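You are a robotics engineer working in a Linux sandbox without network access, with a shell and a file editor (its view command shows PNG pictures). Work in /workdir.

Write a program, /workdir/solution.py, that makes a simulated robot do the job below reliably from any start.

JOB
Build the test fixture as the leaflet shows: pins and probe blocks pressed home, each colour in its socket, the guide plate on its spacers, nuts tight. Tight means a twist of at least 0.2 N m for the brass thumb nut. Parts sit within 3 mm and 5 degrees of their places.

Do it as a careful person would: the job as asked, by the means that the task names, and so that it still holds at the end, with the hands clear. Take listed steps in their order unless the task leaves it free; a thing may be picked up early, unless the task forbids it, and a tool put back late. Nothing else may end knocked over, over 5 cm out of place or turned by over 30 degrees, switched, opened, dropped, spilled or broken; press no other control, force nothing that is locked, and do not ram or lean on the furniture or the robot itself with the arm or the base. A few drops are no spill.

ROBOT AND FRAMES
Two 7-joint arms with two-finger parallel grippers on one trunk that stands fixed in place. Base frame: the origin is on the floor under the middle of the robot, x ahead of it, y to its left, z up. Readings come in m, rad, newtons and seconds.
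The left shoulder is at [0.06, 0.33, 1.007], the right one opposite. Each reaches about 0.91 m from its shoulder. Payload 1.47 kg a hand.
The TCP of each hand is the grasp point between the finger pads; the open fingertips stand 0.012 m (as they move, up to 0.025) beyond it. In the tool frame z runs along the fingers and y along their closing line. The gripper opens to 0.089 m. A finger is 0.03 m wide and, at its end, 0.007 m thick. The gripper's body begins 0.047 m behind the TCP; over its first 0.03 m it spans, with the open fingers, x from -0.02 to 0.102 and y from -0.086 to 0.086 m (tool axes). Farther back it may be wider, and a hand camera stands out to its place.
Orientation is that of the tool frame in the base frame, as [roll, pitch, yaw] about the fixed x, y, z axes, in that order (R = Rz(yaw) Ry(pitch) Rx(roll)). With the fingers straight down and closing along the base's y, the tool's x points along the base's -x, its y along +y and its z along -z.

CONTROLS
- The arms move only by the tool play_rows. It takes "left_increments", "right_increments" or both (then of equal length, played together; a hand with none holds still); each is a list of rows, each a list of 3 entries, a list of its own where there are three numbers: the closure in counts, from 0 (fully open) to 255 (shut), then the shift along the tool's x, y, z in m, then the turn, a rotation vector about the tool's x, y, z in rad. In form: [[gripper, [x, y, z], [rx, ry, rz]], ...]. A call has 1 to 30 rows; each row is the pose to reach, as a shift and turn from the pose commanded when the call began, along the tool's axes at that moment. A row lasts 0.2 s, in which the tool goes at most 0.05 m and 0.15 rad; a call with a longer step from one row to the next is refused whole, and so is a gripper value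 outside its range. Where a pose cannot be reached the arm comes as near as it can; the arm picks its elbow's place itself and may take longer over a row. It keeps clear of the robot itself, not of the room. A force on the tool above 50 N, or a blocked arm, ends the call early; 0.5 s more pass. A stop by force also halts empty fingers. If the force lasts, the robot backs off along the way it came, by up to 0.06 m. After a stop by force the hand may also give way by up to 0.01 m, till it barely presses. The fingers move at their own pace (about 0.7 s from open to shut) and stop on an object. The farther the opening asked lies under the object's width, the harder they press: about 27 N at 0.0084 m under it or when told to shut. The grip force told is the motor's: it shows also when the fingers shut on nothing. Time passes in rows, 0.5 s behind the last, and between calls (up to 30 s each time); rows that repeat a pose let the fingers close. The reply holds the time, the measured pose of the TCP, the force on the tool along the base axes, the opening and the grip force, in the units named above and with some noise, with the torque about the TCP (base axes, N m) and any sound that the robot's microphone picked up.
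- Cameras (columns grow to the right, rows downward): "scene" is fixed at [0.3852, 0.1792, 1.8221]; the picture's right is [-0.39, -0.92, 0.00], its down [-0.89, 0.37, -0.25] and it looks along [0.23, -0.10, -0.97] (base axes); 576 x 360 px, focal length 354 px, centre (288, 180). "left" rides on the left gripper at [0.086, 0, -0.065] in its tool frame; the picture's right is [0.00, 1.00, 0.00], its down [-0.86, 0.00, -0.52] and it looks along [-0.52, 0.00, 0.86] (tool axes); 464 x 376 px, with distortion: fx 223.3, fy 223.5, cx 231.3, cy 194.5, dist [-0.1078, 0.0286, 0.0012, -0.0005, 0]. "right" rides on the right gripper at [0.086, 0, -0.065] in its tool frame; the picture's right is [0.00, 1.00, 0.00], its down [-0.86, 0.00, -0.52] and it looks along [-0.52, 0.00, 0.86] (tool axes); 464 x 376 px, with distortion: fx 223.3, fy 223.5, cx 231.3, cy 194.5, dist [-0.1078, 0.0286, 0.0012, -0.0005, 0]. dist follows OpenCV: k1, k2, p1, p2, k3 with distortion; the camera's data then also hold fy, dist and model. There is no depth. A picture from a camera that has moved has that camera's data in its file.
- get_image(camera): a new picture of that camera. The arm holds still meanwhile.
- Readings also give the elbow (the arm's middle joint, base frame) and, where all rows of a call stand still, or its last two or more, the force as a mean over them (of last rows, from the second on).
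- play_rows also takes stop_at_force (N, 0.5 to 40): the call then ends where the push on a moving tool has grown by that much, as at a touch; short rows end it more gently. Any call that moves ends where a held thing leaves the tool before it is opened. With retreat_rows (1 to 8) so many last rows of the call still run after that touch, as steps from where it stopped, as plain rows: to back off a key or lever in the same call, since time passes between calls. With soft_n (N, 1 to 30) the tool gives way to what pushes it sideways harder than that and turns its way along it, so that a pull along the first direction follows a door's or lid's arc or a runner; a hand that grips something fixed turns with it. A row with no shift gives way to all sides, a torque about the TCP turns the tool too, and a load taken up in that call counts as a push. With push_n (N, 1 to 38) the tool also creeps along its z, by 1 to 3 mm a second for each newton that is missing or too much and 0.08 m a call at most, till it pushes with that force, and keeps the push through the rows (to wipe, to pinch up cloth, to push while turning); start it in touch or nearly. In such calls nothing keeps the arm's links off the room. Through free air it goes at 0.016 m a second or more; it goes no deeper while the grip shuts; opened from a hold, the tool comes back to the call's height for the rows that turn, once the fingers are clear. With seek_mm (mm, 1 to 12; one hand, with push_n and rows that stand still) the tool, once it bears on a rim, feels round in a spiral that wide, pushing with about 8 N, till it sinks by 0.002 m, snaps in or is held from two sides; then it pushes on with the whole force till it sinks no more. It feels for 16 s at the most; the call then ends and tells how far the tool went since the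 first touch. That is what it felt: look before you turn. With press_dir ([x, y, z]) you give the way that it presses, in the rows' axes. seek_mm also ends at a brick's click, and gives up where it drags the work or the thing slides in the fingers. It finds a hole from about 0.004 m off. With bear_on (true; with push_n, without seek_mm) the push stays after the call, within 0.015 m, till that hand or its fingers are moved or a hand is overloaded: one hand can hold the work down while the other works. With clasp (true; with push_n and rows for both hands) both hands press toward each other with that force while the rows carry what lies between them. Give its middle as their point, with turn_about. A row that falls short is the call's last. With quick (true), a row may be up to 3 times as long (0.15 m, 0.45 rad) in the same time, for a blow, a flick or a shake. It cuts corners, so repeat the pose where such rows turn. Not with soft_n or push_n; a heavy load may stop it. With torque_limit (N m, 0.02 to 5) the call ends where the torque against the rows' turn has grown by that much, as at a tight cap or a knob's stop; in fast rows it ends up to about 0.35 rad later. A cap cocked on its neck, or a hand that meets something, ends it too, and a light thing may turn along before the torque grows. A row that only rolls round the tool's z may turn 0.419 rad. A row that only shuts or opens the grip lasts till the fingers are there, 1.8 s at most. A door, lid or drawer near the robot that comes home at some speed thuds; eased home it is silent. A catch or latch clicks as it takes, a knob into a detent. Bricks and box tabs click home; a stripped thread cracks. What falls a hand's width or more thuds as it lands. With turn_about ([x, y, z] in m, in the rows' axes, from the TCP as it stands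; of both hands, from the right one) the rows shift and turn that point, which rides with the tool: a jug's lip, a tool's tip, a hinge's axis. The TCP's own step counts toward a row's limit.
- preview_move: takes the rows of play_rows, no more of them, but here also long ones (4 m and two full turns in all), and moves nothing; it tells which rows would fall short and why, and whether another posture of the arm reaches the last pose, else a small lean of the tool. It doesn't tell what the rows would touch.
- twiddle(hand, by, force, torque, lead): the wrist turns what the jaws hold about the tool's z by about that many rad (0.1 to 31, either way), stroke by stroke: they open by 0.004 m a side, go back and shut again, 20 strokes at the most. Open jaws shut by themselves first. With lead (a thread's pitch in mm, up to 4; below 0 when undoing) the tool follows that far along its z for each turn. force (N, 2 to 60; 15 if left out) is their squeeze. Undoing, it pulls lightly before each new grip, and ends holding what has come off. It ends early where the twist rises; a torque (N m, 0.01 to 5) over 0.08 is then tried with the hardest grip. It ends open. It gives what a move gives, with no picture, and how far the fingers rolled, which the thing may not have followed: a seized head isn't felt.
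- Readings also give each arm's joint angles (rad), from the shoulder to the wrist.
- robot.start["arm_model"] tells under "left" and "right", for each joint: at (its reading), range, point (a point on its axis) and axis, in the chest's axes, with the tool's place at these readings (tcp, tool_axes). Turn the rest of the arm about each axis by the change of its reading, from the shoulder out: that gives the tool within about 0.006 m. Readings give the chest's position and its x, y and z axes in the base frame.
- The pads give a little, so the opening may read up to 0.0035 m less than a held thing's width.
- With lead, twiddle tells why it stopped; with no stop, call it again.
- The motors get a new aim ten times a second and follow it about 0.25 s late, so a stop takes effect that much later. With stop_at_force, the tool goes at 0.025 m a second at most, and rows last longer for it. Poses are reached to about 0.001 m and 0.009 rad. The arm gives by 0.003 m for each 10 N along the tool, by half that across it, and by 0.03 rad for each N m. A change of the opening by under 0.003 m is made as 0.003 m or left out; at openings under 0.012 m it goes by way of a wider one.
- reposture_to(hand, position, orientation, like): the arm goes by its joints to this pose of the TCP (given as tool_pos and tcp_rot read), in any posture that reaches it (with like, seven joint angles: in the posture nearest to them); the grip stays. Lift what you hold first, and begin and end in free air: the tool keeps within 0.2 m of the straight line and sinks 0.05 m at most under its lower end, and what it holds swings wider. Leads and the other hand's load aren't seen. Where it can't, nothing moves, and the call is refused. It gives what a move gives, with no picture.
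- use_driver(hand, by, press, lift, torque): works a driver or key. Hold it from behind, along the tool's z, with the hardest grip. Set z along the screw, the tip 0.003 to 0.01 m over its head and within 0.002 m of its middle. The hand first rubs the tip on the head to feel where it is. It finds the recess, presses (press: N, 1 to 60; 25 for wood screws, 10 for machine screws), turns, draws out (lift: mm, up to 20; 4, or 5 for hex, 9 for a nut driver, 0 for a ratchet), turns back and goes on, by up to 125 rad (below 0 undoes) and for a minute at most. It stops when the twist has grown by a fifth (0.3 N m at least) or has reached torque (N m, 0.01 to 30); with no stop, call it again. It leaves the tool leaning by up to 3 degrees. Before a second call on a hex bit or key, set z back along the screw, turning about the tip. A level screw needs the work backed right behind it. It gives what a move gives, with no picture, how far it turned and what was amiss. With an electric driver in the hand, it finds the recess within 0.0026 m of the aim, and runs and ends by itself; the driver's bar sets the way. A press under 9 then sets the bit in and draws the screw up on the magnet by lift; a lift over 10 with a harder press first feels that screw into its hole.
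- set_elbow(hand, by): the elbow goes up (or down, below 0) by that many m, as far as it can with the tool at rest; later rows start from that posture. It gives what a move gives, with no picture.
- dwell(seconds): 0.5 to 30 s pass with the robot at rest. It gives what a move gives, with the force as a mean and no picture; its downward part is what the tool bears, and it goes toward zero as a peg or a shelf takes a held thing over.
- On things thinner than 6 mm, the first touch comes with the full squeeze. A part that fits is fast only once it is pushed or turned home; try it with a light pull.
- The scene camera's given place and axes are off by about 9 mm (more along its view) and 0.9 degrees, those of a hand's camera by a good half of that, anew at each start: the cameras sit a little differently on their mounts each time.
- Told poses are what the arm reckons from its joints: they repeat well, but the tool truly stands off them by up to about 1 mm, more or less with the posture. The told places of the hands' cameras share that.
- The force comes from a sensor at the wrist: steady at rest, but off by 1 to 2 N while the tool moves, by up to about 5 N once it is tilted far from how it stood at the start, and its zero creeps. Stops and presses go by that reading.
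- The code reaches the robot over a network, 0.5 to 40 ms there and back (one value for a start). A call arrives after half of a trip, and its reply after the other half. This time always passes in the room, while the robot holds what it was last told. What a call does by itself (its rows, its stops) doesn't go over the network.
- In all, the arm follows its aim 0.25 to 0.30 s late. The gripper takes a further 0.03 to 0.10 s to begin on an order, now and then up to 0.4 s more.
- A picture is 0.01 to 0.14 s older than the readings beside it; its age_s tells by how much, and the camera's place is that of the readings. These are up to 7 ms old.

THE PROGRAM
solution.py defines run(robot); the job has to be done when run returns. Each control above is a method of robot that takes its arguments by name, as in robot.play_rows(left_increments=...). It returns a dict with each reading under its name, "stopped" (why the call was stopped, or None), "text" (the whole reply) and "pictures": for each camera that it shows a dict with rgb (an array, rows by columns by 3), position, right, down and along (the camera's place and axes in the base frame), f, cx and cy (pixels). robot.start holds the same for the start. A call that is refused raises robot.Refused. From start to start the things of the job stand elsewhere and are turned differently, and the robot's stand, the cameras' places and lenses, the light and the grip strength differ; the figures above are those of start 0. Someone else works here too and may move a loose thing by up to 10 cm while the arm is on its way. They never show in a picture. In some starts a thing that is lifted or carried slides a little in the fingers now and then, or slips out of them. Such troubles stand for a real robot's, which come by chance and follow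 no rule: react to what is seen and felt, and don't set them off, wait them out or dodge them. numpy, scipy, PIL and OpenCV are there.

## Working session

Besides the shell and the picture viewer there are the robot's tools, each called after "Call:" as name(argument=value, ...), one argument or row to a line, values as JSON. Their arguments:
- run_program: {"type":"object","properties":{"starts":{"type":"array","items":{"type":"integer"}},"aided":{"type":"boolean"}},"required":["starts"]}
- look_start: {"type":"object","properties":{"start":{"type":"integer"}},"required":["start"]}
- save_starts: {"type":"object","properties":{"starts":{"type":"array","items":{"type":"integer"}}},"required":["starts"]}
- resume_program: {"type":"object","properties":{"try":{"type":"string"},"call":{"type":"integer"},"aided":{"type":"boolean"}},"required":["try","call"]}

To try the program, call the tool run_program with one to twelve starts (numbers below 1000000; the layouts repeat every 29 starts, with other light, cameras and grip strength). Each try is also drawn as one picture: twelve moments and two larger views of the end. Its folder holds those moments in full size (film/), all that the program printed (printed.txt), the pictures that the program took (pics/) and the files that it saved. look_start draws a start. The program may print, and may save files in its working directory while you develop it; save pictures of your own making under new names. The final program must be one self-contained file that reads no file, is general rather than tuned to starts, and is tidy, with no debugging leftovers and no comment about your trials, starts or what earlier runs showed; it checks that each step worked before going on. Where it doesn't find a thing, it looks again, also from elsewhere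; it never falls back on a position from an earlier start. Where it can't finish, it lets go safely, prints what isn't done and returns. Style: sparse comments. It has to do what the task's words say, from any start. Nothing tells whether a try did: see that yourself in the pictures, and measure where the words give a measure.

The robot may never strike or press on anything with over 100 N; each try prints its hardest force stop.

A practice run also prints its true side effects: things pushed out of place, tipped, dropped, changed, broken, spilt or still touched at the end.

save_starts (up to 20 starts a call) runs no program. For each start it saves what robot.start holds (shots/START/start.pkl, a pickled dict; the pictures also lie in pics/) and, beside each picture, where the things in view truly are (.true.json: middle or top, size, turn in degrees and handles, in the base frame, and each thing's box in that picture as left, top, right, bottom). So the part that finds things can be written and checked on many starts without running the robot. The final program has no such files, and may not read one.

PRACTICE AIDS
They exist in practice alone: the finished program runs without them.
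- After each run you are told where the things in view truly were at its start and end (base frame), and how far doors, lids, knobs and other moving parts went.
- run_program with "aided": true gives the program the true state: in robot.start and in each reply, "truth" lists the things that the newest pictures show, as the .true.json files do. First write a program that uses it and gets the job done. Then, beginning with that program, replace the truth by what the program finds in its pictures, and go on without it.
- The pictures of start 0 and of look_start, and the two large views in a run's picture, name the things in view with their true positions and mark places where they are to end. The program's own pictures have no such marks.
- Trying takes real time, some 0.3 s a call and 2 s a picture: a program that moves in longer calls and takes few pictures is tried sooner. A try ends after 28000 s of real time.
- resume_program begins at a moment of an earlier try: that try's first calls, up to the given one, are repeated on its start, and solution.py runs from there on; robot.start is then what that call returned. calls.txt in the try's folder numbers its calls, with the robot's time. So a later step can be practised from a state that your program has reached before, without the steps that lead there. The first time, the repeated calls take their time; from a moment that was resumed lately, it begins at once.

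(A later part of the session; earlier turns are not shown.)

```bash
cd /workdir && cat src/f_parts.py src/g_survey.py src/b_shape.py
```

```text
# ---- Recognising the loose parts

class Form:
    """A kind of part. Its z axis points up when it is fitted; `order` is its symmetry about that axis.

    `enough` is the share of its edges that a picture must confirm, `tilts` are the angles at which it may rest.
    """

    def __init__(self, prisms, enough, tilts, order=24, shiny=False, reversible=False, marks=(), step=1.5, handle=0):
        self.enough, self.tilts, self.square, self.reversible = enough, tilts, order < 24, reversible
        self.still_there = max(0.2, 0.72 * enough)
        self.shape, self.sketch = Shape(prisms, step, marks), Shape(prisms, step + 1, marks, shiny)
        self.skin, self.hull = self.shape.skin(4 * MM), self.shape.skin(13 * MM)
        self.handle, self.half = self.shape.middle[handle], self.shape.half[handle]
        self.foot, self.head = -self.skin[:, 2].min(), self.skin[:, 2].max()
        self.emphasis = np.array([2 if shiny else 1, 1])
        self.turns = motion(0, np.arange(order)[:, None] * 2 * np.pi / order * UP)


BLOCK = Form([box(0, 0, 9, 9, -8, 8), box(0, 0, 6, 6, -16, -8)]
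             + [rod(x, y, 0.9, 8, 23) for x, y in grid((-4.5, 4.5), (-4.5, 4.5))], 0.25, (0, 65, 95), order=4)
PIN = Form([rod(0, 0, 7, -7, 7), rod(0, 0, 2.9, -16.2, -7), rod(0, 0, 2.1, 7, 28.2)], 0.15, (0, 90), shiny=True)
SPACER = Form([rod(0, 0, 8.7, -16, 16, 4.5)], 0.4, (0, 90), reversible=True)
NUT = Form([rod(0, 0, 13, -3, 8, 4.4), rod(0, 0, 8, -8, -3, 4.4)], 0.38, (0, 47, 90, 180))
HOLES = [rod(x, y, size, 6, 6) for places, size in ((SOCKETS, 8.3), (STUDS, 4.8), (BUSHES, 3.5)) for x, y in places]
PLATE = Form([box(0, 0, 70, 105, 0, 6), rod(0, 92, 8.9, 6, 28), rod(0, -92, 8.9, 6, 28)], 0.4, (0,), order=2,
             step=4, handle=1, marks=HOLES)
COLOURS = 'blue', 'red', 'yellow'
FORMS = {'pin': PIN, 'blue block': BLOCK, 'red block': BLOCK, 'yellow block': BLOCK, 'spacer': SPACER, 'nut': NUT,
         'plate': PLATE, 'unknown': NUT}


class Part:
    """A part is `sure` once seen from close by, `fresh` till a hand moves things again, and `fast` when snapped in."""

    def __init__(self, name, pose, share=0.0, merit=0.0, sure=False):
        self.name, self.pose, self.share, self.merit, self.sure = name, pose, share, merit, sure
        self.form = FORMS[name]
        self.shape = self.form.shape
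        self.fresh = self.fast = False

    @property
    def place(self):
        return self.pose[:3, 3]


def hues(colours):
    red, green, blue = np.moveaxis(colours / (colours.max(-1, keepdims=True) + 10), -1, 0)
    return {'red': red - np.maximum(green, blue), 'green': green - np.maximum(red, blue),
            'blue': blue - np.maximum(red, green), 'yellow': np.minimum(red, green) - blue}


def named(form, pose, views):
    """What a part of this form is called, going by its colour; None where the colour rules it out."""
    inside = carry(pose, grid(*[(-0.55, 0, 0.55)] * 3) * form.half)
    colours = np.concatenate([sample(view.rgb, view.project(inside)) for view in views])
    tones = {name: np.median(tone) for name, tone in hues(colours).items()}
    colour = max(COLOURS, key=tones.get)
    if form is BLOCK:
        return colour + ' block' if tones[colour] > 0.25 else None
    if form is NUT:
        return 'nut' if tones['yellow'] > 0.15 else None
    return None if tones[colour] > 0.3 else 'pin' if form is PIN else 'spacer'


class Evidence:
    """The edges around a spot in a few views, with those of known bodies toned down."""

    def __init__(self, spot, masks, solids):
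        self.spot, self.views, self.solids = spot, list(masks), solids
        self.narrow = [view.soft * (1 - np.float32(0.65) * mask) for view, mask in masks.items()]
        self.wide = [blur(field, 0.35 / np.linalg.norm(view.eye - spot)) for view, field in zip(masks, self.narrow)]

    def support(self, form, poses, fields):
        """For poses close to the first: the confirmed and the whole length of the edges across and along the form."""
        found = length = 0.0
        for view, field in zip(self.views, fields):
            lines = view.outline(form.sketch, poses[0], self.solids)
            kinds = np.eye(2)[np.int32(np.abs(lines[:, 0, 2] - lines[:, 1, 2]) > 1e-5)]
            middles, normals, lengths = view.trace(carry(poses, lines.reshape(-1, 3)).reshape(len(poses), -1, 2, 3))
            found, length = found + view.response(field, middles, normals) * lengths @ kinds, length + lengths @ kinds
        return found, length

    def merits(self, form, poses, fields):
        found, length = self.support(form, poses, fields)
        return (found - 0.08 * length) @ form.emphasis

    def rate(self, form, pose):
        """The share of edges confirmed, held down by the weaker of the two kinds, and a merit to compare forms by."""
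        found, length = np.array(self.support(form, pose[None], self.narrow))[:, 0]
        share = (found.sum() / (length.sum() + 10) + ((found + 2) / (length + 10)).min()) / 2
        return share, found.sum() - 0.2 * length.sum()

    def guesses(self, form, terrain):
        """Resting poses near the spot, the most promising first."""
        yaws = np.arange(0, 180 if form.reversible else 360, 20)
        angles = [grid(yaws if tilt % 180 else yaws[:5 if form.square else 1], [tilt], [0]) for tilt in form.tilts]
        places, found = self.spot + np.r_[[0 * UP], level_shifts(18, 3)], []
        for turn in Rotation.from_euler('ZYZ', np.concatenate(angles), degrees=True).as_rotvec():
            poses = terrain.rested(shifted(motion(0, turn), places), form.hull)
            merits = self.merits(form, poses, self.wide)
            found.append((merits.max(), poses[merits.argmax()]))
        return [pose for _, pose in sorted(found, key=lambda f: -f[0])]

    def refine(self, form, pose, spread, terrain=None, axes=np.eye(6)):
        """Tries poses at random around the best so far; with a terrain they rest on it."""
        def tried(trials):
            trials = trials @ axes
            if not form.square:
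                trials[:, 3:] -= np.outer(trials[:, 3:] @ pose[:3, 2], pose[:3, 2])
            poses = nudged(pose, trials)
            return poses if terrain is None else shifted(terrain.rested(poses, form.skin), trials[:, :3] * UP)
        random, mean = np.random.default_rng(0), np.zeros(6)
        for fields in [self.wide] * 3 + [self.narrow] * 4:
            trials = mean + np.r_[[0 * mean], random.standard_normal((100, 6))] * spread
            best = trials[np.argsort(-self.merits(form, tried(trials), fields))[:10]]
            mean, spread = best.mean(0), 0.8 * best.std(0) + 0.2 * spread
        return tried(mean[None])[0]

    def resting(self, form, guess, terrain):
        """The better of a level and a leaning pose near the guess."""
        leant = self.refine(form, guess, spread_of(2.5, 0.7, 13, 8), terrain)
        level = self.refine(form, levelled(form, leant), spread_of(1.5, 0.3, 0, 4), terrain)
        return level if self.rate(form, level)[1] > 0.9 * self.rate(form, leant)[1] else leant

    def identify(self, terrain, hints):
        """The part that explains these edges best, if any does well enough. Hints need not rest on the terrain."""
        parts = [self.part(hint.form, self.refine(hint.form, hint.pose, spread_of(1.5, 2.5, 6, 6)), hint.sure, 0.85)
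                 for hint in hints]
        for form in (BLOCK, NUT, SPACER, PIN):
            if any(named(form, motion(self.spot + shift), self.views) for shift in level_shifts(18, 6)):
                guesses = [guess for guess in self.guesses(form, terrain)[:6] if named(form, guess, self.views)]
                parts += [self.part(form, self.resting(form, guess, terrain)) for guess in guesses[:3]]
        best = max(filter(None, parts), key=lambda part: part.merit, default=None)
        twin = best and best.form is NUT and self.part(NUT, self.resting(NUT, overturned(best.pose), terrain))
        return twin if twin and twin.merit > best.merit else best

    def part(self, form, pose, known=False, credit=1.0):
        name, (share, merit) = named(form, pose, self.views), self.rate(form, pose)
        plausible = name and share > (form.still_there if known else form.enough)
        return Part(name, pose, share, credit * merit, known) if plausible else None


def levelled(form, pose):
    """The nearest pose in which the part stands or lies flat."""
    axis = pose[:3, 2]
    if abs(axis[2]) > 0.75:
        return frame(unit(pose[:3, 0] * [1, 1, 0]), UP * np.sign(axis[2]), pose[:3, 3])
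    return frame(UP, unit(axis * [1, 1, 0]), pose[:3, 3])


def overturned(nut):
    """The pose in which a nut looks much the same, but has its hub on the other side."""
    twin = nut @ motion(5 * MM * UP, np.pi * X)
    return shifted(twin, (carry(nut, NUT.skin)[:, 2].min() - carry(twin, NUT.skin)[:, 2].min()) * UP)


def knottiness(view, mask):
    """How much the edges outside the mask look like small things rather than lines."""
    field = view.soft * (1 - mask)
    strength = np.linalg.norm(field, axis=-1)
    return blur(strength ** 2, 4) - np.linalg.norm(blur(field * strength[..., None], 4), axis=-1)


def detect(views, points, terrain, bodies, hints=()):
    """Parts at the hints and over the points that the bodies do not account for, and the spots that remain unclear."""
    masks = {view: view.accounted(bodies + [(view.fingers, view.carrier)]) for view in views}
    solids = [(Shape(shape.prisms[:1], 500), pose) for shape, pose in bodies if shape in (FIXTURE, PLATE.shape)]
    points = np.vstack([hint.place for hint in hints] + [points])
    pixels = {view: view.project(points) for view in views}
    weights = {view: view.shows(points, solids, 8) * (0.25 / np.linalg.norm(points - view.eye, axis=1)) ** 4
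               for view in views}
    knots = {view: sample(knottiness(view, masks[view]), pixels[view]) for view in views}
    parts, untried = [], np.ones(len(points))
    while len(parts) < 70:
        signs = sum(weights[view] * knots[view] for view in views) / (sum(weights.values()) + 0.1)
        signs[:len(hints)] = 9
        index = (signs * untried).argmax()
        if signs[index] * untried[index] < 0.12:
            break
        spot = points[index]
        near = [view for view in sorted(views, key=lambda v: -weights[v][index])[:3] if weights[view][index]]
        evidence = Evidence(spot, {view: masks[view] for view in near}, solids)
        part = evidence.identify(terrain, hints[index:index + 1]) if near else None
        log(f'      spot {signs[index]:.2f}', ((spot - bodies[0][1][:3, 3]) * 1e3).round(), part and (part.name, round(part.share, 2)))
        untried[np.linalg.norm(points - spot, axis=1) < (8 if part else 18) * MM] = 0
        parts.append(part or Part('unknown', motion(spot)))
        for view in views:
            if part and view.shows(part.place[None], border=-30)[0]:
                masks[view] |= view.accounted([(part.shape, part.pose)])
                knots[view] = sample(knottiness(view, masks[view]), pixels[view])
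    return parts
# ---- Finding the large things

def top_view(view, corner, cells):
    """The picture as it falls on a level grid; cells that it does not cover are black."""
    points = grid(np.arange(cells[0]) * CELL, np.arange(cells[1]) * CELL, [0.0]) + corner
    return (sample(view.rgb, view.project(points)) * view.shows(points)[:, None]).reshape(*cells, 3)


def find_deck(view):
    """Where a level rectangle of the deck's size and tint stands out most from its surroundings."""
    corner = np.array([0.2, -0.7, DECK_HEIGHT])
    tints = hues(top_view(view, corner, (230, 350)))['yellow'].clip(0, 0.3)
    offsets, best = level_shifts(160, CELL / MM), []
    for yaw in np.arange(-30, 31, 3) * DEG:
        beyond = (np.abs(carry(motion(0, -yaw * UP), offsets)) - FIXTURE.half[0]).max(1).reshape(81, 81)
        rim = (beyond > 0) & (beyond < 20 * MM)
        scores = cv2.filter2D(tints, -1, ((beyond <= 0) / (beyond <= 0).sum() - rim / rim.sum()).astype(np.float32))
        cell = np.unravel_index(scores.argmax(), scores.shape)
        best.append((scores.max(), motion(corner + np.array([*cell, 0]) * CELL, yaw * UP)))
    score, pose = max(best, key=lambda b: b[0])
    return pose if score > 0.04 else None


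def turned(pose, degrees):
    return [nudged(pose, np.r_[0, 0, 0, 0, 0, yaw * DEG]) for yaw in degrees]


def locate(shape, guess, view, search, turn=0, step=2.5):
    """Where the view shows a shape that is within so many mm and degrees of the guess."""
    shifts = level_shifts(search, step, np.linspace(-1, 1, 7) * min(search, 15))
    found = slide(shape, turned(guess, np.arange(-turn, turn + 1, 2)), view, shifts)
    return fit(shape, found, [view], (5, 4, 3, 2), spread_of(3, 5, 1, 2))


def calibrate(views, bodies, mount, spread):
    """The mount of the camera that took the views and the poses of the bodies in them, adjusted together."""
    values = np.zeros((1 + len(bodies)) * 6)
    spread = np.r_[spread_of(6, 8, 0.7, 0.7), np.tile(spread, len(bodies))]
    shapes, poses = zip(*bodies)

    def unpacked(trial):
        camera, *nudges = trial.reshape(-1, 6)
        return mount @ motion(camera[:3], camera[3:]), list(map(nudged, poses, nudges))
    for reach, slacks in ((3, (20, 5, 2)), (3, (1,)), (2, (0.7,)), (1, (0.5,)), (1, (0.5,))):
        placed = list(zip(shapes, unpacked(values)[1]))
        seen = [(k, Sighting(view, *body, reach, placed)) for view in views for k, body in enumerate(placed)]
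        weights = np.concatenate([s.weights for _, s in seen])

        def misfit(trial):
            camera, moved = unpacked(trial)
            return np.concatenate([s.misfit(moved[k], s.view.carrier @ camera) for k, s in seen]), weights
        for slack in slacks:
            values = adjust(misfit, values, spread, slack)
        for view in views:
            view.mount = unpacked(values)[0]
    return unpacked(values)


def align(view, pose, seen):
    """Moves the view's camera on its mount so that what it saw in one pose lies in the other."""
    view.mount = inverse(view.carrier) @ pose @ inverse(seen) @ view.pose


def green_patches(view, kit, height):
    """Poses of the large green patches in the view, y along their length, supposing they lie at this height."""
    corner = kit[:3, 3] + [-0.3, -0.6, height * MM]
    green = np.uint8(hues(top_view(view, corner, (200, 300)))['green'] > 0.08)
    count, labels = cv2.connectedComponents(cv2.morphologyEx(green, cv2.MORPH_CLOSE, np.ones((5, 5))))
    poses = []
    for cells in sorted((np.argwhere(labels == k) for k in range(1, count)), key=len, reverse=True):
        if len(cells) > 120:
            middle, sides, turn = cv2.minAreaRect(cells.astype(np.int32))
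            poses.append(motion(corner + np.r_[middle, 0] * CELL, (turn + 90 * (sides[0] > sides[1])) * DEG * UP))
    return poses


def fit_rim(guess, views):
    """Moves the plate, however it leans, till its rim lies on that of the largest green patch in each view."""
    rim, depths, values = Shape([box(0, 0, 70, 105, 3, 3)], 8).edges.mean(1), [], np.zeros(6)
    for view in views:
        green = cv2.morphologyEx(np.uint8(hues(view.rgb)['green'] > 0.08), cv2.MORPH_OPEN, np.ones((3, 3)))
        outlines = cv2.findContours(green, cv2.RETR_EXTERNAL, cv2.CHAIN_APPROX_SIMPLE)[0]
        largest = [cv2.convexHull(outline) for outline in sorted(outlines, key=cv2.contourArea)[-1:]]
        patch = cv2.drawContours(0 * green, largest, -1, 1, -1)
        inside, outside = (cv2.distanceTransform(mask, cv2.DIST_L2, 3) for mask in (patch, 1 - patch))
        depths.append((inside - outside).clip(-99))

    def misfit(trial):
        points = carry(nudged(guess, trial), rim)
        return (np.concatenate([sample(depth, view.project(points)) for view, depth in zip(views, depths)]),
                np.concatenate([view.shows(points, border=6) for view in views]))
    for slack in (30, 30, 20, 20, 10, 10, 5, 5, 3, 3):
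        values = adjust(misfit, values, spread_of(60, 60, 25, 25), slack)
    return nudged(guess, values)


def find_plate(views, kit):
    for view in views:
        for patch in green_patches(view, kit, RAIL_TOP + 6):
            guesses = [locate(PLATE.shape, shifted(patch, -6 * MM * UP), view, 15, 4)]
            guesses += [fit_rim(guess, views) for guess in turned(patch, (0, 90))]
            poses = [fit(PLATE.shape, guess, views, (4, 3, 2, 1), spread_of(2, 3, 1.5, 1)) for guess in guesses]
            pose = max(poses, key=lambda pose: agreement(PLATE.shape, pose, views))
            share, length = agreement(PLATE.shape, pose, views)
            log('   plate', ((pose - kit)[:3, 3] * 1e3).round(1), (twist(pose) / DEG).round(1), round(share, 2), round(length))
            if share > PLATE.enough and length > 400:
                return Part('plate', pose, share)
    return None


def read_leaflet(view, kit):
    """The pose of the leaflet's drawing from above, and the colour that it shows for each socket."""
    dots = np.c_[SOCKETS, np.zeros(9)][:, None] * PANEL_SCALE * MM + level_shifts(1.2, 1.2)
    for patch in green_patches(view, kit, TABLE + PANEL_HEIGHT):
        guesses = turned(motion(patch[:3, 3], -LEAFLET_LEAN * Y), range(-48, 49, 6))
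        pose = fit(PANEL, slide(PANEL, guesses, view, level_shifts(16, 2)), [view], (4, 2, 1), spread_of(5, 1, 0.3, 5))
        if view.shows(carry(pose, PANEL.corners[0])).all() and agreement(PANEL, pose, [view])[0] > 0.45:
            tones = hues(sample(view.rgb, view.project(carry(pose, dots))).mean(1))
            names = [max(tones, key=lambda name: tones[name][k]) for k in range(9)]
            if all(names.count(name) == 3 for name in COLOURS):
                return pose, names
    return None


def find_clutter(views, kit, leaflet):
    """Assumed heights of whatever large things hide the table from all views, and the cells that are clear."""
    corner = kit[:3, 3] + [*Terrain.CORNER, TABLE * MM]
    bare = np.zeros([round(side * MM / CELL) for side in Terrain.SIZE], np.uint8)
    for view in views:
        colours = top_view(view, corner, bare.shape)
        blue = blur((colours[..., 2] - colours[..., 0]) / (colours.max(-1) + 20), 0.8)
        bare |= blue > max(0.6 * np.percentile(blue, 98), 0.15)

    def cells_of(shape, pose):
        outline = np.round((carry(pose, shape.corners.reshape(-1, 3)) - corner)[:, 1::-1] / CELL).astype(np.int32)
        return cv2.dilate(cv2.fillConvexPoly(0 * bare, cv2.convexHull(outline), 1), np.ones((5, 5)))
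    bare |= cells_of(TRAY, kit)
    front = np.flatnonzero(bare[:99, 60:-60].mean(1) <= 0.3).max(initial=-1) + 1
    hidden = 1 - bare
    hidden[:front + 2] = 0
    hidden = cv2.morphologyEx(hidden, cv2.MORPH_OPEN, cv2.getStructuringElement(cv2.MORPH_ELLIPSE, (13, 13)))
    clear = 1 - cv2.dilate(hidden, np.ones((9, 9))) | cells_of(TRAY, kit)
    clear[:max(front - 2, 0)] = 0
    if leaflet is not None:
        hidden &= 1 - cv2.dilate(cells_of(LEAFLET, leaflet), np.ones((7, 7)))
    heights = np.minimum(1.5 * CELL * cv2.distanceTransform(hidden, cv2.DIST_L2, 3), 0.08)
    return cv2.resize(heights, Terrain.SIZE[::-1], interpolation=cv2.INTER_NEAREST), clear
# ---- Shapes

def box(x, y, half_x, half_y, bottom, top, bore=0):
    return 0, x, y, half_x, half_y, bottom, top, bore


def rod(x, y, radius, bottom, top, bore=0):
    return 1, x, y, radius, radius, bottom, top, bore


class Shape:
    """Upright boxes and rods, given in mm, with their edges sampled about every `step` mm."""

    def __init__(self, prisms, step=2.0, marks=(), shiny=False):
        self.prisms, self.step, self.shiny = list(prisms), step * MM, shiny
        table = np.array(self.prisms, float)
        self.round = table[:, 0] > 0
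        self.middle = np.c_[table[:, 1:3], table[:, 5:7].mean(1)] * MM
        self.half = np.c_[table[:, 3:5], (table[:, 6] - table[:, 5]) / 2] * MM
        self.edges = np.concatenate([self._edges(*p) for p in self.prisms + list(marks)])
        square = np.tile(grid((-1, 1), (-1, 1), [0]), (3, 1))
        rings = np.where(self.round[:, None, None], heading(np.arange(12) * 30 * DEG), square)
        self.corners = self.middle[:, None] + np.concatenate([rings + UP, rings - UP], 1) * self.half[:, None]

    def _line(self, a, b):
        count = max(1, round(np.linalg.norm(b - a) / self.step))
        ends = np.linspace(a, b, count + 1)
        return np.stack([ends[:-1], ends[1:]], 1)

    def _edges(self, is_round, *sizes):
        x, y, half_x, half_y, bottom, top, bore = np.array(sizes) * MM
        lines = []
        for half in [(half_x, half_y, 0)] + [(bore, bore, 0)] * int(bore > 0):
            if is_round:
                count = max(4, round(2 * np.pi * half[0] / self.step))
                ring = heading(np.linspace(0, 2 * np.pi, count + 1)) * half + [x, y, 0]
            else:
                ring = np.array([[1, 1, 0], [-1, 1, 0], [-1, -1, 0], [1, -1, 0], [1, 1, 0]]) * half + [x, y, 0]
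            for a, b in zip(ring, ring[1:]):
                lines += [self._line(a + z * UP, b + z * UP) for z in {bottom, top}]
                if not is_round and half[0] != bore and top > bottom:
                    lines.append(self._line(a + bottom * UP, a + top * UP))
        return np.concatenate(lines)

    def outline(self, eye):
        """The pieces of edge, and of streaks on shiny rods, that an eye at this place in the shape's frame sees."""
        lines = [self.edges]
        for middle, half in zip(self.middle[self.round], self.half[self.round]):
            across = np.linspace(-1, 1, 1 + int(np.ceil(half[0] / (2 * MM))) if self.shiny else 2)
            sides = heading(bearing(eye - middle) + np.arcsin(across)) * half[0]
            limb = self._line(middle - half * UP, middle + half * UP)
            lines += [limb + side for side in sides]
        lines = np.concatenate(lines)
        return lines[~self.hides(lines.mean(1), eye)]

    def hides(self, points, eye, grow=-0.4 * MM):
        start = points[:, None] - self.middle
        ray = eye - points[:, None] + 1e-9
        half = np.maximum(self.half + grow, 1e-5)
        mid, span = -start / ray, half / np.abs(ray)
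        if self.round.any():
            flat = dot(ray[..., :2], ray[..., :2])
            near = -dot(start[..., :2], ray[..., :2]) / flat
            chord = near ** 2 - (dot(start[..., :2], start[..., :2]) - half[:, 0] ** 2) / flat
            mid[:, self.round, :2] = near[:, self.round, None]
            span[:, self.round, :2] = (np.sign(chord) * np.sqrt(np.abs(chord)))[:, self.round, None]
        return (np.minimum((mid + span).min(-1), 1) > np.maximum((mid - span).max(-1), 0)).any(1)

    def skin(self, step):
        points = []
        for is_round, middle, half in zip(self.round, self.middle, self.half):
            cube = grid(*[np.linspace(-1, 1, int(np.ceil(2 * h / step)) + 1) for h in half])
            cube = cube[np.abs(cube).max(1) > 0.999]
            if is_round:
                cube[:, :2] = unit(cube[:, :2]) * np.abs(cube[:, :2]).max(1, keepdims=True)
            points.append(middle + cube * half)
        return np.concatenate(points)
```

```bash
cd /workdir && cat src/i_plan.py && cat src/d_view.py
```

```text
# ---- Planning a move

# A form in its seat: height over the deck (mm), how far it sinks in (mm), the push (N), the tool's most lean (degrees).
SEATS = {PIN: (18, 9, 4, 92), BLOCK: (16, 8, 20, 26), SPACER: (16, STUD_TOP, 5, 46), PLATE: (32, 20, 8, 16),
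         NUT: (53, 7, 5, 92)}
# A push fit's shoulder: the opening that sets the fingertips on it, and its height over the deck when home (mm).
SHOULDERS = {PIN: (4.2, 25), BLOCK: (13, 24)}
SHANK = 4.2 * MM
SQUARELY = np.eye(4)


def about(axis, degrees):
    return motion(0, np.multiply.outer(degrees, axis) * DEG)


def pairings(poses, others):
    return (poses[:, None] @ others).reshape(-1, 4, 4)


def hold_at(width, pitch, across, deep):
    """The tool closing along y, pitched from straight down, with its tip so many mm past the origin."""
    shift = np.multiply.outer(across * MM, X) + np.multiply.outer(deep * MM - fingertip(width), UP)
    return about(Y, pitch) @ frame(X, -UP) @ motion(shift)


def shank_holds(pitch, past):
    """Holds on a pin's shank with the fingers' corner just over its shoulder, on which it bears if the pin slips."""
    holds = hold_at(SHANK, -pitch, 15 + 0 * pitch, 0 * pitch)
    return shifted(holds, np.multiply.outer(-past * np.cos(2 * pitch * DEG), X) * MM + 9.5 * MM * UP)


@cache
def holds_of(form, by):
    """Tool poses in the part's frame that grip it by its sides, ends or shank, their costs and the width gripped."""
    if by == 'shank':
        pitch, past = grid((0, 15, 30, 45, 60, 70, 75, 80, 83, 86, 90), np.arange(0.5, 5, 1)).T
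        costs = 0.3 * (3.5 - past).clip(0) + 0.6 * (3 - past - 0.16 * (90 - pitch)).clip(0) ** 2
        return pairings(form.turns, shank_holds(pitch, past)), np.tile(costs, len(form.turns)), SHANK
    if by == 'ends':
        stations, width = motion((form.head - form.foot) / 2 * UP, np.pi / 2 * X)[None], form.head + form.foot
        contact, least, gain = level_shifts(1, 1)[:, [0, 2, 1]], 0.99, 1
    else:
        stations, width = form.turns @ motion(form.handle), 2 * form.half[1]
        breadth = np.linspace(-0.95, 0.95, 12) if form is BLOCK else [0]
        contact = grid(breadth, [0], np.linspace(-0.95, 0.95, 20)) * form.half
        least, gain = 0.15 if form is BLOCK else 0.45, max(form.half[2] / (11 * MM), 1)
    pitch, across, deep = grid(np.r_[-180:180:10, -15, -5, 5, 15], np.arange(-12, 13, 4), np.r_[-5:8:1.5, 9, 12]).T
    holds, tip = hold_at(width, pitch, across, deep), fingertip(width)
    pads = carry(inverse(holds), contact)
    cover = gain * ((np.abs(pads[..., 0]) < 13.5 * MM) & (pads[..., 2] < tip - 1.4 * MM)).mean(1)
    costs = 4 * (1 - cover).clip(0) ** 2 + 0.5 * (across / 12) ** 2 + 0.1 * (5 - deep).clip(0) * (gain == 1)
    good = cover > least
    if form is PLATE:
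        good &= carry(holds, grid((-15 * MM, 15 * MM), [0], [tip]))[..., 2].min(1) > 1.5 * MM - form.half[2]
    if form is PLATE or by == 'ends':
        stations = np.concatenate([stations, stations @ about(UP, 180)])
    return pairings(stations, holds[good]), np.tile(costs[good], len(stations)), width


def crowding(terrain, tools, opening):
    """0 where the hand has ample room, growing as it has less, and HOPELESS where it has too little."""
    fingers, body = hand_skin(opening, 4)
    costs = np.zeros(len(tools))
    checks = [(fingers[::11], 2, 1.2, 2, 0), (body[::11], 6, 5, 6, 0),
              (body, 6, 5, 15, 1), (fingers, 2, 1.2, 2.5, 0.3), (fingers[::2], 4, -99, 0, 0.6)]
    for points, margin, least, ample, weight in checks:
        for some in np.array_split(np.flatnonzero(costs < HOPELESS), len(tools) // 400 + 1):
            gap = terrain.gap(tools[some], points, margin) / MM
            costs[some] += HOPELESS * (gap < least) + weight * ((ample - gap) / min(ample - least, 10)).clip(0, 1)
    return costs


def way_back(tools):
    """The direction between the pads that is nearest to upright."""
    return unit(UP - tools[..., :3, 1] * tools[..., 2:3, 1])


class Berth:
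    """Poses in which a part can be put down, and what each costs until the part is home."""

    def __init__(self, poses, sink=0, force=0, lean=92, home=False):
        self.poses, self.costs = poses, np.zeros(len(poses))
        self.sink, self.force, self.lean, self.home = sink * MM, force, lean * DEG, home

    def floors(self, holds):
        """The costs of putting the part down with each hold in each pose, the arm and its room aside."""
        lean = np.arccos(np.clip(-holds[:, :3, 2] @ self.poses[:, 2, :3].T, -1, 1))
        return self.costs + HOPELESS * (lean > self.lean) + self.home * (lean / self.lean) ** 2

    def efforts(self, arm, holds):
        costs = self.floors(holds)
        hold, pose = np.nonzero(costs < HOPELESS)
        costs[hold, pose] += arm.strain(self.poses[pose] @ holds[hold])
        return costs


class Plan:
    """The cheapest next move that brings a part nearer to its seat: onto it, upright onto the deck, or onto the tray.

    Without a seat, the part is only set aside on the tray.
    """

    def __init__(self, scene, part, seat, failures=0):
        self.scene, self.part, self.form, self.seat, self.terrain = scene, part, part.form, seat, scene.terrain([part])
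        self.scatter = min(0.7 * failures, 4)
        self.waves = np.random.default_rng(failures).normal(size=12) * np.tile([2, 2, 4, 60], 3)
        self.turns = np.concatenate([self.form.turns @ about(X, flip) for flip in (0, 180)[:1 + self.form.reversible]])
        height, *fitting = SEATS[self.form]
        self.berths = [Berth(scene.at(*seat, height) @ self.turns, *fitting, home=True) if seat else self.spots()]
        self.later = [(3, Plan.sites), (7, Plan.spots)][self.form is PIN:] if seat and self.form is not PLATE else []
        self.cost = HOPELESS / 2
        self.arm = self.hold = self.width = self.opening = self.berth = self.target = self.rake = None
        self.skew = SQUARELY

    def sites(self):
        sites = [self.scene.at(*site, self.form.foot / MM) for site in SITES]
        turns = about(UP, np.arange(0, 360, 15)) if self.form is BLOCK else self.turns
        free = [site @ turns for site in sites if self.terrain.gap(site, self.form.hull, 6) > -MM]
        return Berth(np.reshape(free, (-1, 4, 4)))

    def spots(self):
        now = shifted(self.part.pose, -self.part.place)
        rests = [min(levelled(self.form, now) @ self.form.turns, key=lambda pose: distance(pose, now))]
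        if self.form in (PIN, NUT) and abs(rests[0][2, 2]) > 0.5:
            rests = list(frame(UP, X) @ self.form.turns[::6])
        rests = np.array(rests + [np.eye(4)] * (self.form is NUT))
        over = 11 * MM * (self.form is NUT and now[2, 2] < -0.5)  # fingers that turn a nut over stand out below it
        rests = shifted(rests, (over - carry(rests, self.form.skin)[..., 2].min(1))[:, None] * UP)
        spots = carry(self.scene.tray, grid(np.arange(-140, 115, 20), np.arange(-335, 340, 20), [BOARD]) * MM)
        spots = spots[(self.terrain.height(spots, 22) < spots[:, 2] + MM) & (apart(spots, self.part.place) > 40 * MM)]
        costs = sum(self.terrain.height(spots, margin) > spots[:, 2] + above * MM
                    for margin, above in ((30, 1), (45, 1), (60, 40)))
        costs = costs + 3 * apart(spots, self.scene.at(-100, 0, 0)[:3, 3])
        chosen = []
        for k in np.argsort(costs):
            if len(chosen) < 24 // len(rests) and (apart(spots[k], spots[chosen]) > 35 * MM).all():
                chosen.append(k)
        spot, yaw, rest = grid(chosen, np.arange(0, 360, 20), range(len(rests))).astype(int).T
        poses = shifted(about(UP, yaw) @ rests[rest], spots[spot])
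        free = self.terrain.gap(poses, self.form.hull, 6) > -MM
        berth = Berth(poses[free], lean=55)
        berth.costs += (costs[spot] + 2 * (rest < len(rests) - 1) * (self.form is NUT))[free]
        return berth

    def onward(self, poses):
        """For each resting pose, the cost of the easiest move on to one of the berths known so far."""
        if self.form is PIN:
            width, usual = SHANK, shank_holds(np.array([80, 86, 90]), np.array([0.5, 2.5, 3.5]))
        else:
            width = 2 * self.form.half[1]
            usual = hold_at(width, *np.r_[grid((0, 10, -10, 20, -20), (-8, 0, 8), [4]), [(-80, 4, 4), (-90, 12, 4)]].T)
        holds = pairings(self.form.turns, usual)
        tools = poses @ holds[:, None]
        level = (tools[..., 2, 2] < -0.93) & (np.abs(tools[..., 2, 1]) < 0.13)
        room, costs = crowding(self.terrain, tools[level], width + 12 * MM), []
        used = level.any(1)
        for arm, berth in product(self.scene.arms, self.berths):
            taking = np.full(level.shape, float(HOPELESS))
            taking[level] = room + arm.strain(tools[level])
            putting = berth.efforts(arm, holds[used])
            putting[putting < 12] += self.room((berth.poses @ holds[used, None])[putting < 12], width)
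            costs.append((taking[used] + putting.min(1, initial=HOPELESS)[:, None]).min(0, initial=HOPELESS))
        return 3 + np.min(costs, 0)

    def room(self, tools, width):
        """The crowding of the hand as it puts the part down and lets go."""
        return 0.7 * sum(crowding(self.terrain, tools, width + more * MM) for more in (0, 8))

    def each_berth(self, floor):
        """The berths that could still beat the best move so far; the dearer ones are worked out when needed."""
        yield from self.berths
        while self.later and self.later[0][0] + floor < self.cost:
            berth = self.later.pop(0)[1](self)
            if len(berth.poses):
                berth.costs += self.onward(berth.poses).clip(max=25)
                self.berths.append(berth)
                yield berth

    def consider(self, takings, holds, width, openings, failures=()):
        """Pairs the holds, at their costs for each arm, with the poses of all berths and keeps the best pair."""
        for berth in self.each_berth(min(taking.min() for taking in takings.values())):
            if berth.home and self.form is PIN and width > SHANK:
                continue
            count, floors = len(berth.poses), berth.floors(holds).min(1, initial=HOPELESS)
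            doubt = sum(2.5 * (distance(berth.poses, failed) < 0.5) + 2 * (offset(berth.poses, failed) < 10 * MM)
                        for failed in failures)
            for arm, taking in takings.items():
                usable = np.argsort(taking + floors)[:min((taking + floors < self.cost).sum(), 120000 // (count + 1))]
                cameras = [(poses @ holds[usable, None])[..., :3, 0] for poses in (self.part.pose, berth.poses)]
                totals = taking[usable, None] + berth.efforts(arm, holds[usable]) + doubt + 0.15 * angle(*cameras)

                def surcharge(some):
                    return self.room(berth.poses[some % count] @ holds[usable[some // count]], width)
                cost, best = cheapest(np.where(totals < self.cost, totals, HOPELESS).ravel(), surcharge)
                if cost < self.cost:
                    chosen = usable[best // count]
                    self.cost, self.arm, self.berth, self.target = cost, arm, berth, berth.poses[best % count]
                    self.hold, self.opening, self.width = holds[chosen], openings[chosen], width

    def pickings(self, by='sides', skew=SQUARELY):
        """What the holds that there is room for cost each arm, the holds, the width and the openings to come with.

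        With a skew, the part is left to turn by that much as the fingers close on it.
        """
        holds, costs, width = holds_of(self.form, by)
        tools = self.part.pose @ skew @ holds
        slope, steepest = np.abs(tools[:, 2, 1]), 0.8 if self.form is PLATE else 0.6
        costs = costs + 6 * slope ** 2 + HOPELESS * ((tools[:, 2, 2] > -0.55) | (slope > steepest))
        costs[costs < HOPELESS] += crowding(self.terrain, tools[costs < HOPELESS], width) / 2
        holds, tools, costs = (each[costs < HOPELESS / 2] for each in (holds, tools, costs))
        terrain, spare = (self.terrain, [12, 6]) if skew is SQUARELY else (self.scene.terrain(), [24, 15])
        openings = width + np.array(spare) * MM
        room = np.array([crowding(terrain, tools, opening) for opening in openings]) + [[0], [0.8]]
        askew = np.abs(tools[:, 2, 1]) > 0.1
        on_the_way = shifted(tools[askew], 15 * MM * way_back(tools[askew]))
        room[:, askew] += crowding(self.terrain, on_the_way, openings[1]) / 2
        return self.takings(tools, costs + room.min(0)), holds, width, openings[room.argmin(0)]

    def takings(self, tools, costs):
        """What the poses cost each arm. After failures the costs are scattered, so that another is tried."""
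        costs = costs + self.scatter * (1 + np.sin(tools[:, :3].reshape(-1, 12) @ self.waves))
        return {arm: costs + 0.7 * arm.parked + arm.strain(tools) for arm in self.scene.arms}

    def consider_rakes(self):
        """A sweep of the shut fingertips against the top of a part that is hemmed in, to push it into the open."""
        part, terrain, skin = self.part, self.terrain, carry(self.part.pose, self.form.skin)
        level = skin[:, 2].max() - 3 * MM
        crest = skin[skin[:, 2] > level]
        way, length = grid(np.arange(0, 360, 15) * DEG, np.array([14, 25, 38]) * MM).T
        ways, shifts = heading(way), heading(way) * length[:, None]
        gaps = np.array([terrain.gap(shifted(part.pose, step * shifts / 6), self.form.skin, 1) for step in range(7)])
        ends = terrain.rested(shifted(part.pose, shifts), self.form.skin)
        afar = np.min([apart(ends[:, :3, 3], arm.shoulder + 0.7 * X) for arm in self.scene.arms], 0)
        costs = np.minimum(self.onward(ends) + 40 * length, 20 + 80 * (afar - afar.min()))
        costs += 1500 * (gaps[0] - gaps.min(0) - MM).clip(0)
        costs += sum(terrain.height(ends[:, :3, 3], margin) > level - 6 * MM for margin in (15, 22))
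        costs += 30 * (ends[:, 0, 3] < min(part.place[0], self.scene.tray[0, 3] - 150 * MM))
        yaw, pitch = grid(np.arange(0, 360, 15), np.arange(-45, 46, 15)).T
        tools = about(UP, yaw) @ hold_at(0, pitch, 0 * yaw, 0 * yaw)
        tips = carry(tools, grid((-15 * MM, 15 * MM), (-6.6 * MM, 6.6 * MM), [fingertip(0)]))
        lowest = tips[..., 2:] < tips[..., 2:].min(1, keepdims=True) + MM
        middles = (tips * lowest).sum(1) / lowest.sum(1)
        back = ((tips - middles[:, None]) * lowest @ ways.T).max(1) - ((crest - crest.mean(0)) @ ways.T).min(0) + 5 * MM
        places = np.r_[crest.mean(0)[:2], level] - middles[:, None] - back[..., None] * ways
        starts = shifted(tools[:, None], places).reshape(-1, 4, 4)
        sweeps, whole_scene = np.tile(shifts + 5 * MM * ways, (len(tools), 1)), self.scene.terrain()

        def surcharge(some):
            room = [crowding(terrain, shifted(starts[some], share * sweeps[some]), 0) for share in (0.35, 0.7, 1)]
            return np.max(room, 0) + crowding(whole_scene, starts[some], 0)
        for arm, taking in self.takings(starts, (10 + costs + np.abs(pitch[:, None]) / 30).ravel()).items():
            taking += arm.strain(shifted(starts, sweeps))
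            cost, best = cheapest(np.where(taking < self.cost, taking, HOPELESS), surcharge)
            if cost < self.cost:
                self.cost, self.arm, self.opening, self.rake = cost, arm, 0.0, sweeps[best]
                self.hold, self.skew = inverse(part.pose) @ starts[best], SQUARELY

    def grips(self):
        """The ways to grip the part: an extra cost, what it is gripped by, and the skew."""
        up, faces = self.part.pose[2, :3], ['shank'] * (self.form is PIN) + ['sides']
        if self.form is PLATE:
            return [(0, 'sides', SQUARELY)]
        skews = [(0, SQUARELY)] + [(extra, about(up, turn)) for extra, turn in ((4, 15), (4, -15), (6, 30), (6, -30))]
        off_tray = self.part.place[2] < self.terrain.board + 3 * MM  # a pin that escapes there may roll off the table
        ways = [(extra + 6 * (by == 'shank' and off_tray), by, skew) for extra, skew in skews for by in faces]
        if self.form is BLOCK and abs(up[2]) < 0.5:
            ways += [(7, 'sides', shifted(about(UP, roll), 2.5 * MM * up)) for roll in (20, -20)]
        return ways + [(9 if self.form is BLOCK else 5, 'ends', SQUARELY)]

    def choose(self):
        for extra, by, skew in self.grips():
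            best = self.cost
            room = skew is SQUARELY or self.terrain.gap(self.part.pose @ skew, self.form.skin, 0) > -3 * MM
            if room and extra + 3 < best:
                takings, holds, width, openings = self.pickings(by, skew)
                if len(holds):
                    self.consider({arm: taking + extra for arm, taking in takings.items()}, holds, width, openings)
                self.skew = skew if self.cost < best else self.skew
        if self.cost > 20 and self.form is not PLATE:
            list(self.each_berth(0))
            self.consider_rakes()
        return self
# ---- Pictures

def sample(image, pixels):
    flat = np.ascontiguousarray(pixels, np.complex64).reshape(-1)
    padded = np.zeros((len(flat) // 512 + 1) * 512, np.complex64)
    padded[:len(flat)] = flat
    values = cv2.remap(image, padded.view(np.float32).reshape(-1, 512, 2), None, cv2.INTER_LINEAR)
    return values.reshape((-1,) + image.shape[2:])[:len(flat)].reshape(pixels.shape + image.shape[2:])


def whole(pixels):
    return np.round(np.stack([pixels.real, pixels.imag], -1)).astype(np.int32)


def blur(image, sigma):
    return cv2.GaussianBlur(image, (0, 0), sigma)


def camera_pose(picture):
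    along = unit(np.array(picture['along'], float))
    return frame(unit(np.cross(picture['down'], along)), along, np.array(picture['position'], float))


class View:
    """A picture with its camera. Pixels are complex numbers, column + 1j * row."""

    def __init__(self, picture, carrier, mount, fingers=None):
        self.rgb = np.asarray(picture['rgb'], np.float32)
        self.carrier, self.mount, self.fingers = carrier, mount, fingers
        self.focal = picture['f'], picture.get('fy', picture['f'])
        self.centre = picture['cx'] + 1j * picture['cy'] - (0.5 + 0.5j)
        self.dist = picture.get('dist', [0] * 5)
        smooth = blur(self.rgb, 0.7) / (self.rgb.mean() + 40)
        slope = (cv2.Scharr(smooth, cv2.CV_32F, 1, 0) + 1j * cv2.Scharr(smooth, cv2.CV_32F, 0, 1)) / 32
        doubled = (slope ** 2).mean(-1)
        strength = np.sqrt(np.abs(doubled)) + 1e-9
        self.noise = max(float(np.percentile(strength, 40)), 0.002)
        self.sharp = self._planes(doubled / strength)
        self.soft = self._planes(doubled / (strength ** 2 + (3 * self.noise + 0.008) ** 2))

    @staticmethod
    def _planes(field):
        return np.dstack([field.real, field.imag]).astype(np.float32)

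    @property
    def pose(self):
        return self.carrier @ self.mount

    @property
    def eye(self):
        return self.pose[:3, 3]

    def project(self, points, pose=None):
        pose = self.pose if pose is None else pose
        x, y, depth = (pose[:3, :3].T @ (points.reshape(-1, 3) - pose[:3, 3]).T).reshape((3,) + points.shape[:-1])
        x, y = x / np.maximum(depth, MM), y / np.maximum(depth, MM)
        k1, k2, p1, p2, k3 = self.dist
        r = np.minimum(x * x + y * y, 4.0)
        scale = 1 + r * (k1 + r * (k2 + r * k3))
        column = self.focal[0] * (x * scale + 2 * p1 * x * y + p2 * (r + 2 * x * x))
        row = self.focal[1] * (y * scale + 2 * p2 * x * y + p1 * (r + 2 * y * y))
        return column + 1j * row + self.centre

    def shows(self, points, bodies=(), border=3):
        pixels = self.project(points)
        rows, columns = self.rgb.shape[:2]
        seen = (np.abs(pixels.real - columns / 2) < columns / 2 - border)
        seen &= np.abs(pixels.imag - rows / 2) < rows / 2 - border
        blockers = [(*body, -MM) for body in bodies] + ([(self.fingers, self.carrier, MM)] if self.fingers else [])
        for shape, pose, grow in blockers:
            back = inverse(pose)
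            seen[seen] = ~shape.hides(carry(back, points[seen]), carry(back, self.eye)[0], grow)
        return seen

    def outline(self, shape, pose, bodies=()):
        lines = shape.outline(carry(inverse(pose), self.eye)[0])
        return lines[self.shows(carry(pose, lines.mean(1)), bodies)]

    def accounted(self, bodies):
        """A mask of the pixels at the bodies' edges and on their small pieces."""
        known = np.zeros(self.rgb.shape[:2], np.uint8)
        for shape, pose in bodies:
            cv2.polylines(known, whole(self.project(carry(pose, self.outline(shape, pose, bodies)))), False, 1)
            for corners in carry(pose, shape.corners[shape.half[:, :2].min(1) < 30 * MM]):
                if ((corners - self.eye) @ self.pose[:3, 2]).min() > 5 * MM:
                    cv2.fillConvexPoly(known, cv2.convexHull(whole(self.project(corners))), 1)
        return cv2.dilate(known, cv2.getStructuringElement(cv2.MORPH_ELLIPSE, (5, 5)))[..., None]

    def trace(self, lines):
        """Middles, normals and lengths in the picture of pieces of edge."""
        ends = self.project(lines)
        along = ends[..., 1] - ends[..., 0]
        length = np.abs(along) + 1e-9
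        return ends.mean(-1), 1j * along / length, length

    @staticmethod
    def response(field, pixels, normals):
        values, doubled = sample(field, pixels), normals ** 2
        return values[..., 0] * doubled.real + values[..., 1] * doubled.imag

    def match(self, lines, reach):
        """For each piece of edge the picture's edge beside it: pixel, normal and weight."""
        middles, normals, lengths = self.trace(lines)
        offsets = np.arange(-reach - 1.0, reach + 1.1, 0.5)
        profile = self.response(self.sharp, middles[:, None] + offsets * normals[:, None], normals[:, None])
        before, here, after = profile[:, :-2], profile[:, 1:-1], profile[:, 2:]
        merit = np.maximum(here, 0) / (np.abs(here) + 3 * self.noise + 0.02) * ((here >= before) & (here > after))
        merit = merit * np.exp(-(offsets[1:-1] / (reach + 0.5)) ** 2)
        best = np.arange(len(lines)), merit.argmax(1)
        bend = np.minimum(before[best] - 2 * here[best] + after[best], -1e-6)
        shift = offsets[1:-1][best[1]] + np.clip((before[best] - after[best]) / bend / 4, -0.5, 0.5)
        return middles + shift * normals, normals, merit[best] ** 2 * np.minimum(lengths, 3)


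def adjust(misfit, start, spread, slack):
    """One robust Gauss-Newton step; misfit(values) gives residuals in pixels and their weights."""
    residuals, weights = misfit(start)
    slopes = np.stack([(misfit(start + 0.01 * step)[0] - residuals) * 100 for step in np.diag(spread)], 1)
    step = np.zeros(len(start))
    for _ in range(3):
        trust = weights / (1 + ((residuals + slopes @ step) / slack) ** 2) / (4 * slack ** 2)
        normal = slopes.T @ (slopes * trust[:, None]) + np.eye(len(start))
        step = -np.linalg.solve(normal, slopes.T @ (trust * residuals) + start / spread)
    return start + step * spread


class Sighting:
    """The edges of a shape, paired with the edges beside them in one view."""

    def __init__(self, view, shape, pose, reach, bodies=()):
        lines = view.outline(shape, pose, bodies)
        self.view, self.points = view, lines.mean(1)
        self.pixels, self.normals, self.weights = view.match(carry(pose, lines), reach)

    def misfit(self, pose, camera=None):
        return ((self.view.project(carry(pose, self.points), camera) - self.pixels) * self.normals.conj()).real


def nudged(pose, values):
    return motion(pose[:3, 3] + values[..., :3], values[..., 3:]) @ shifted(pose, -pose[:3, 3])


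def fit(shape, pose, views, reaches, spread, bodies=()):
    """Moves a shape onto its edges in the views; spread is how far each of the six coordinates may be off."""
    values = np.zeros(6)
    for reach in reaches:
        seen = [Sighting(view, shape, nudged(pose, values), reach, bodies) for view in views]
        weights = np.concatenate([s.weights for s in seen])

        def misfit(trial):
            moved = nudged(pose, trial)
            return np.concatenate([s.misfit(moved) for s in seen]), weights
        values = adjust(misfit, values, spread, max(reach / 3, 0.5))
    return nudged(pose, values)


def spread_of(across, up, lean, turn):
    return np.array([across * MM, across * MM, up * MM, lean * DEG, lean * DEG, turn * DEG]) + 1e-7


def level_shifts(reach, step, heights=(0,)):
    steps = np.arange(-round(reach / step), round(reach / step) + 1) * step
    return grid(steps, steps, heights) * MM


def slide(shape, poses, view, shifts):
    """The one among the poses, each tried with all shifts, whose edges the view shows best."""
    field, best = blur(view.soft, max(1.6, 0.5 / np.linalg.norm(view.eye - poses[0][:3, 3]))), []
    for pose in poses:
        lines = carry(pose, view.outline(shape, pose))
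        lines = lines[::len(lines) // 400 + 1]
        _, normals, lengths = view.trace(lines)
        scores = np.concatenate([view.response(field, view.project(lines.mean(1) + some[:, None]), normals) @ lengths
                                 for some in np.array_split(shifts, len(shifts) // 400 + 1)])
        best.append((scores.max(), shifted(pose, shifts[scores.argmax()])))
    return max(best, key=lambda b: b[0])[1]


def agreement(shape, pose, views, bodies=()):
    """The share of the shape's visible edges that the views confirm, and the length in pixels of those edges."""
    found = length = 0.0
    for view in views:
        middles, normals, lengths = view.trace(carry(pose, view.outline(shape, pose, bodies)))
        found += view.response(view.soft, middles, normals) @ lengths
        length += lengths.sum()
    return found / (length + 10), length
```

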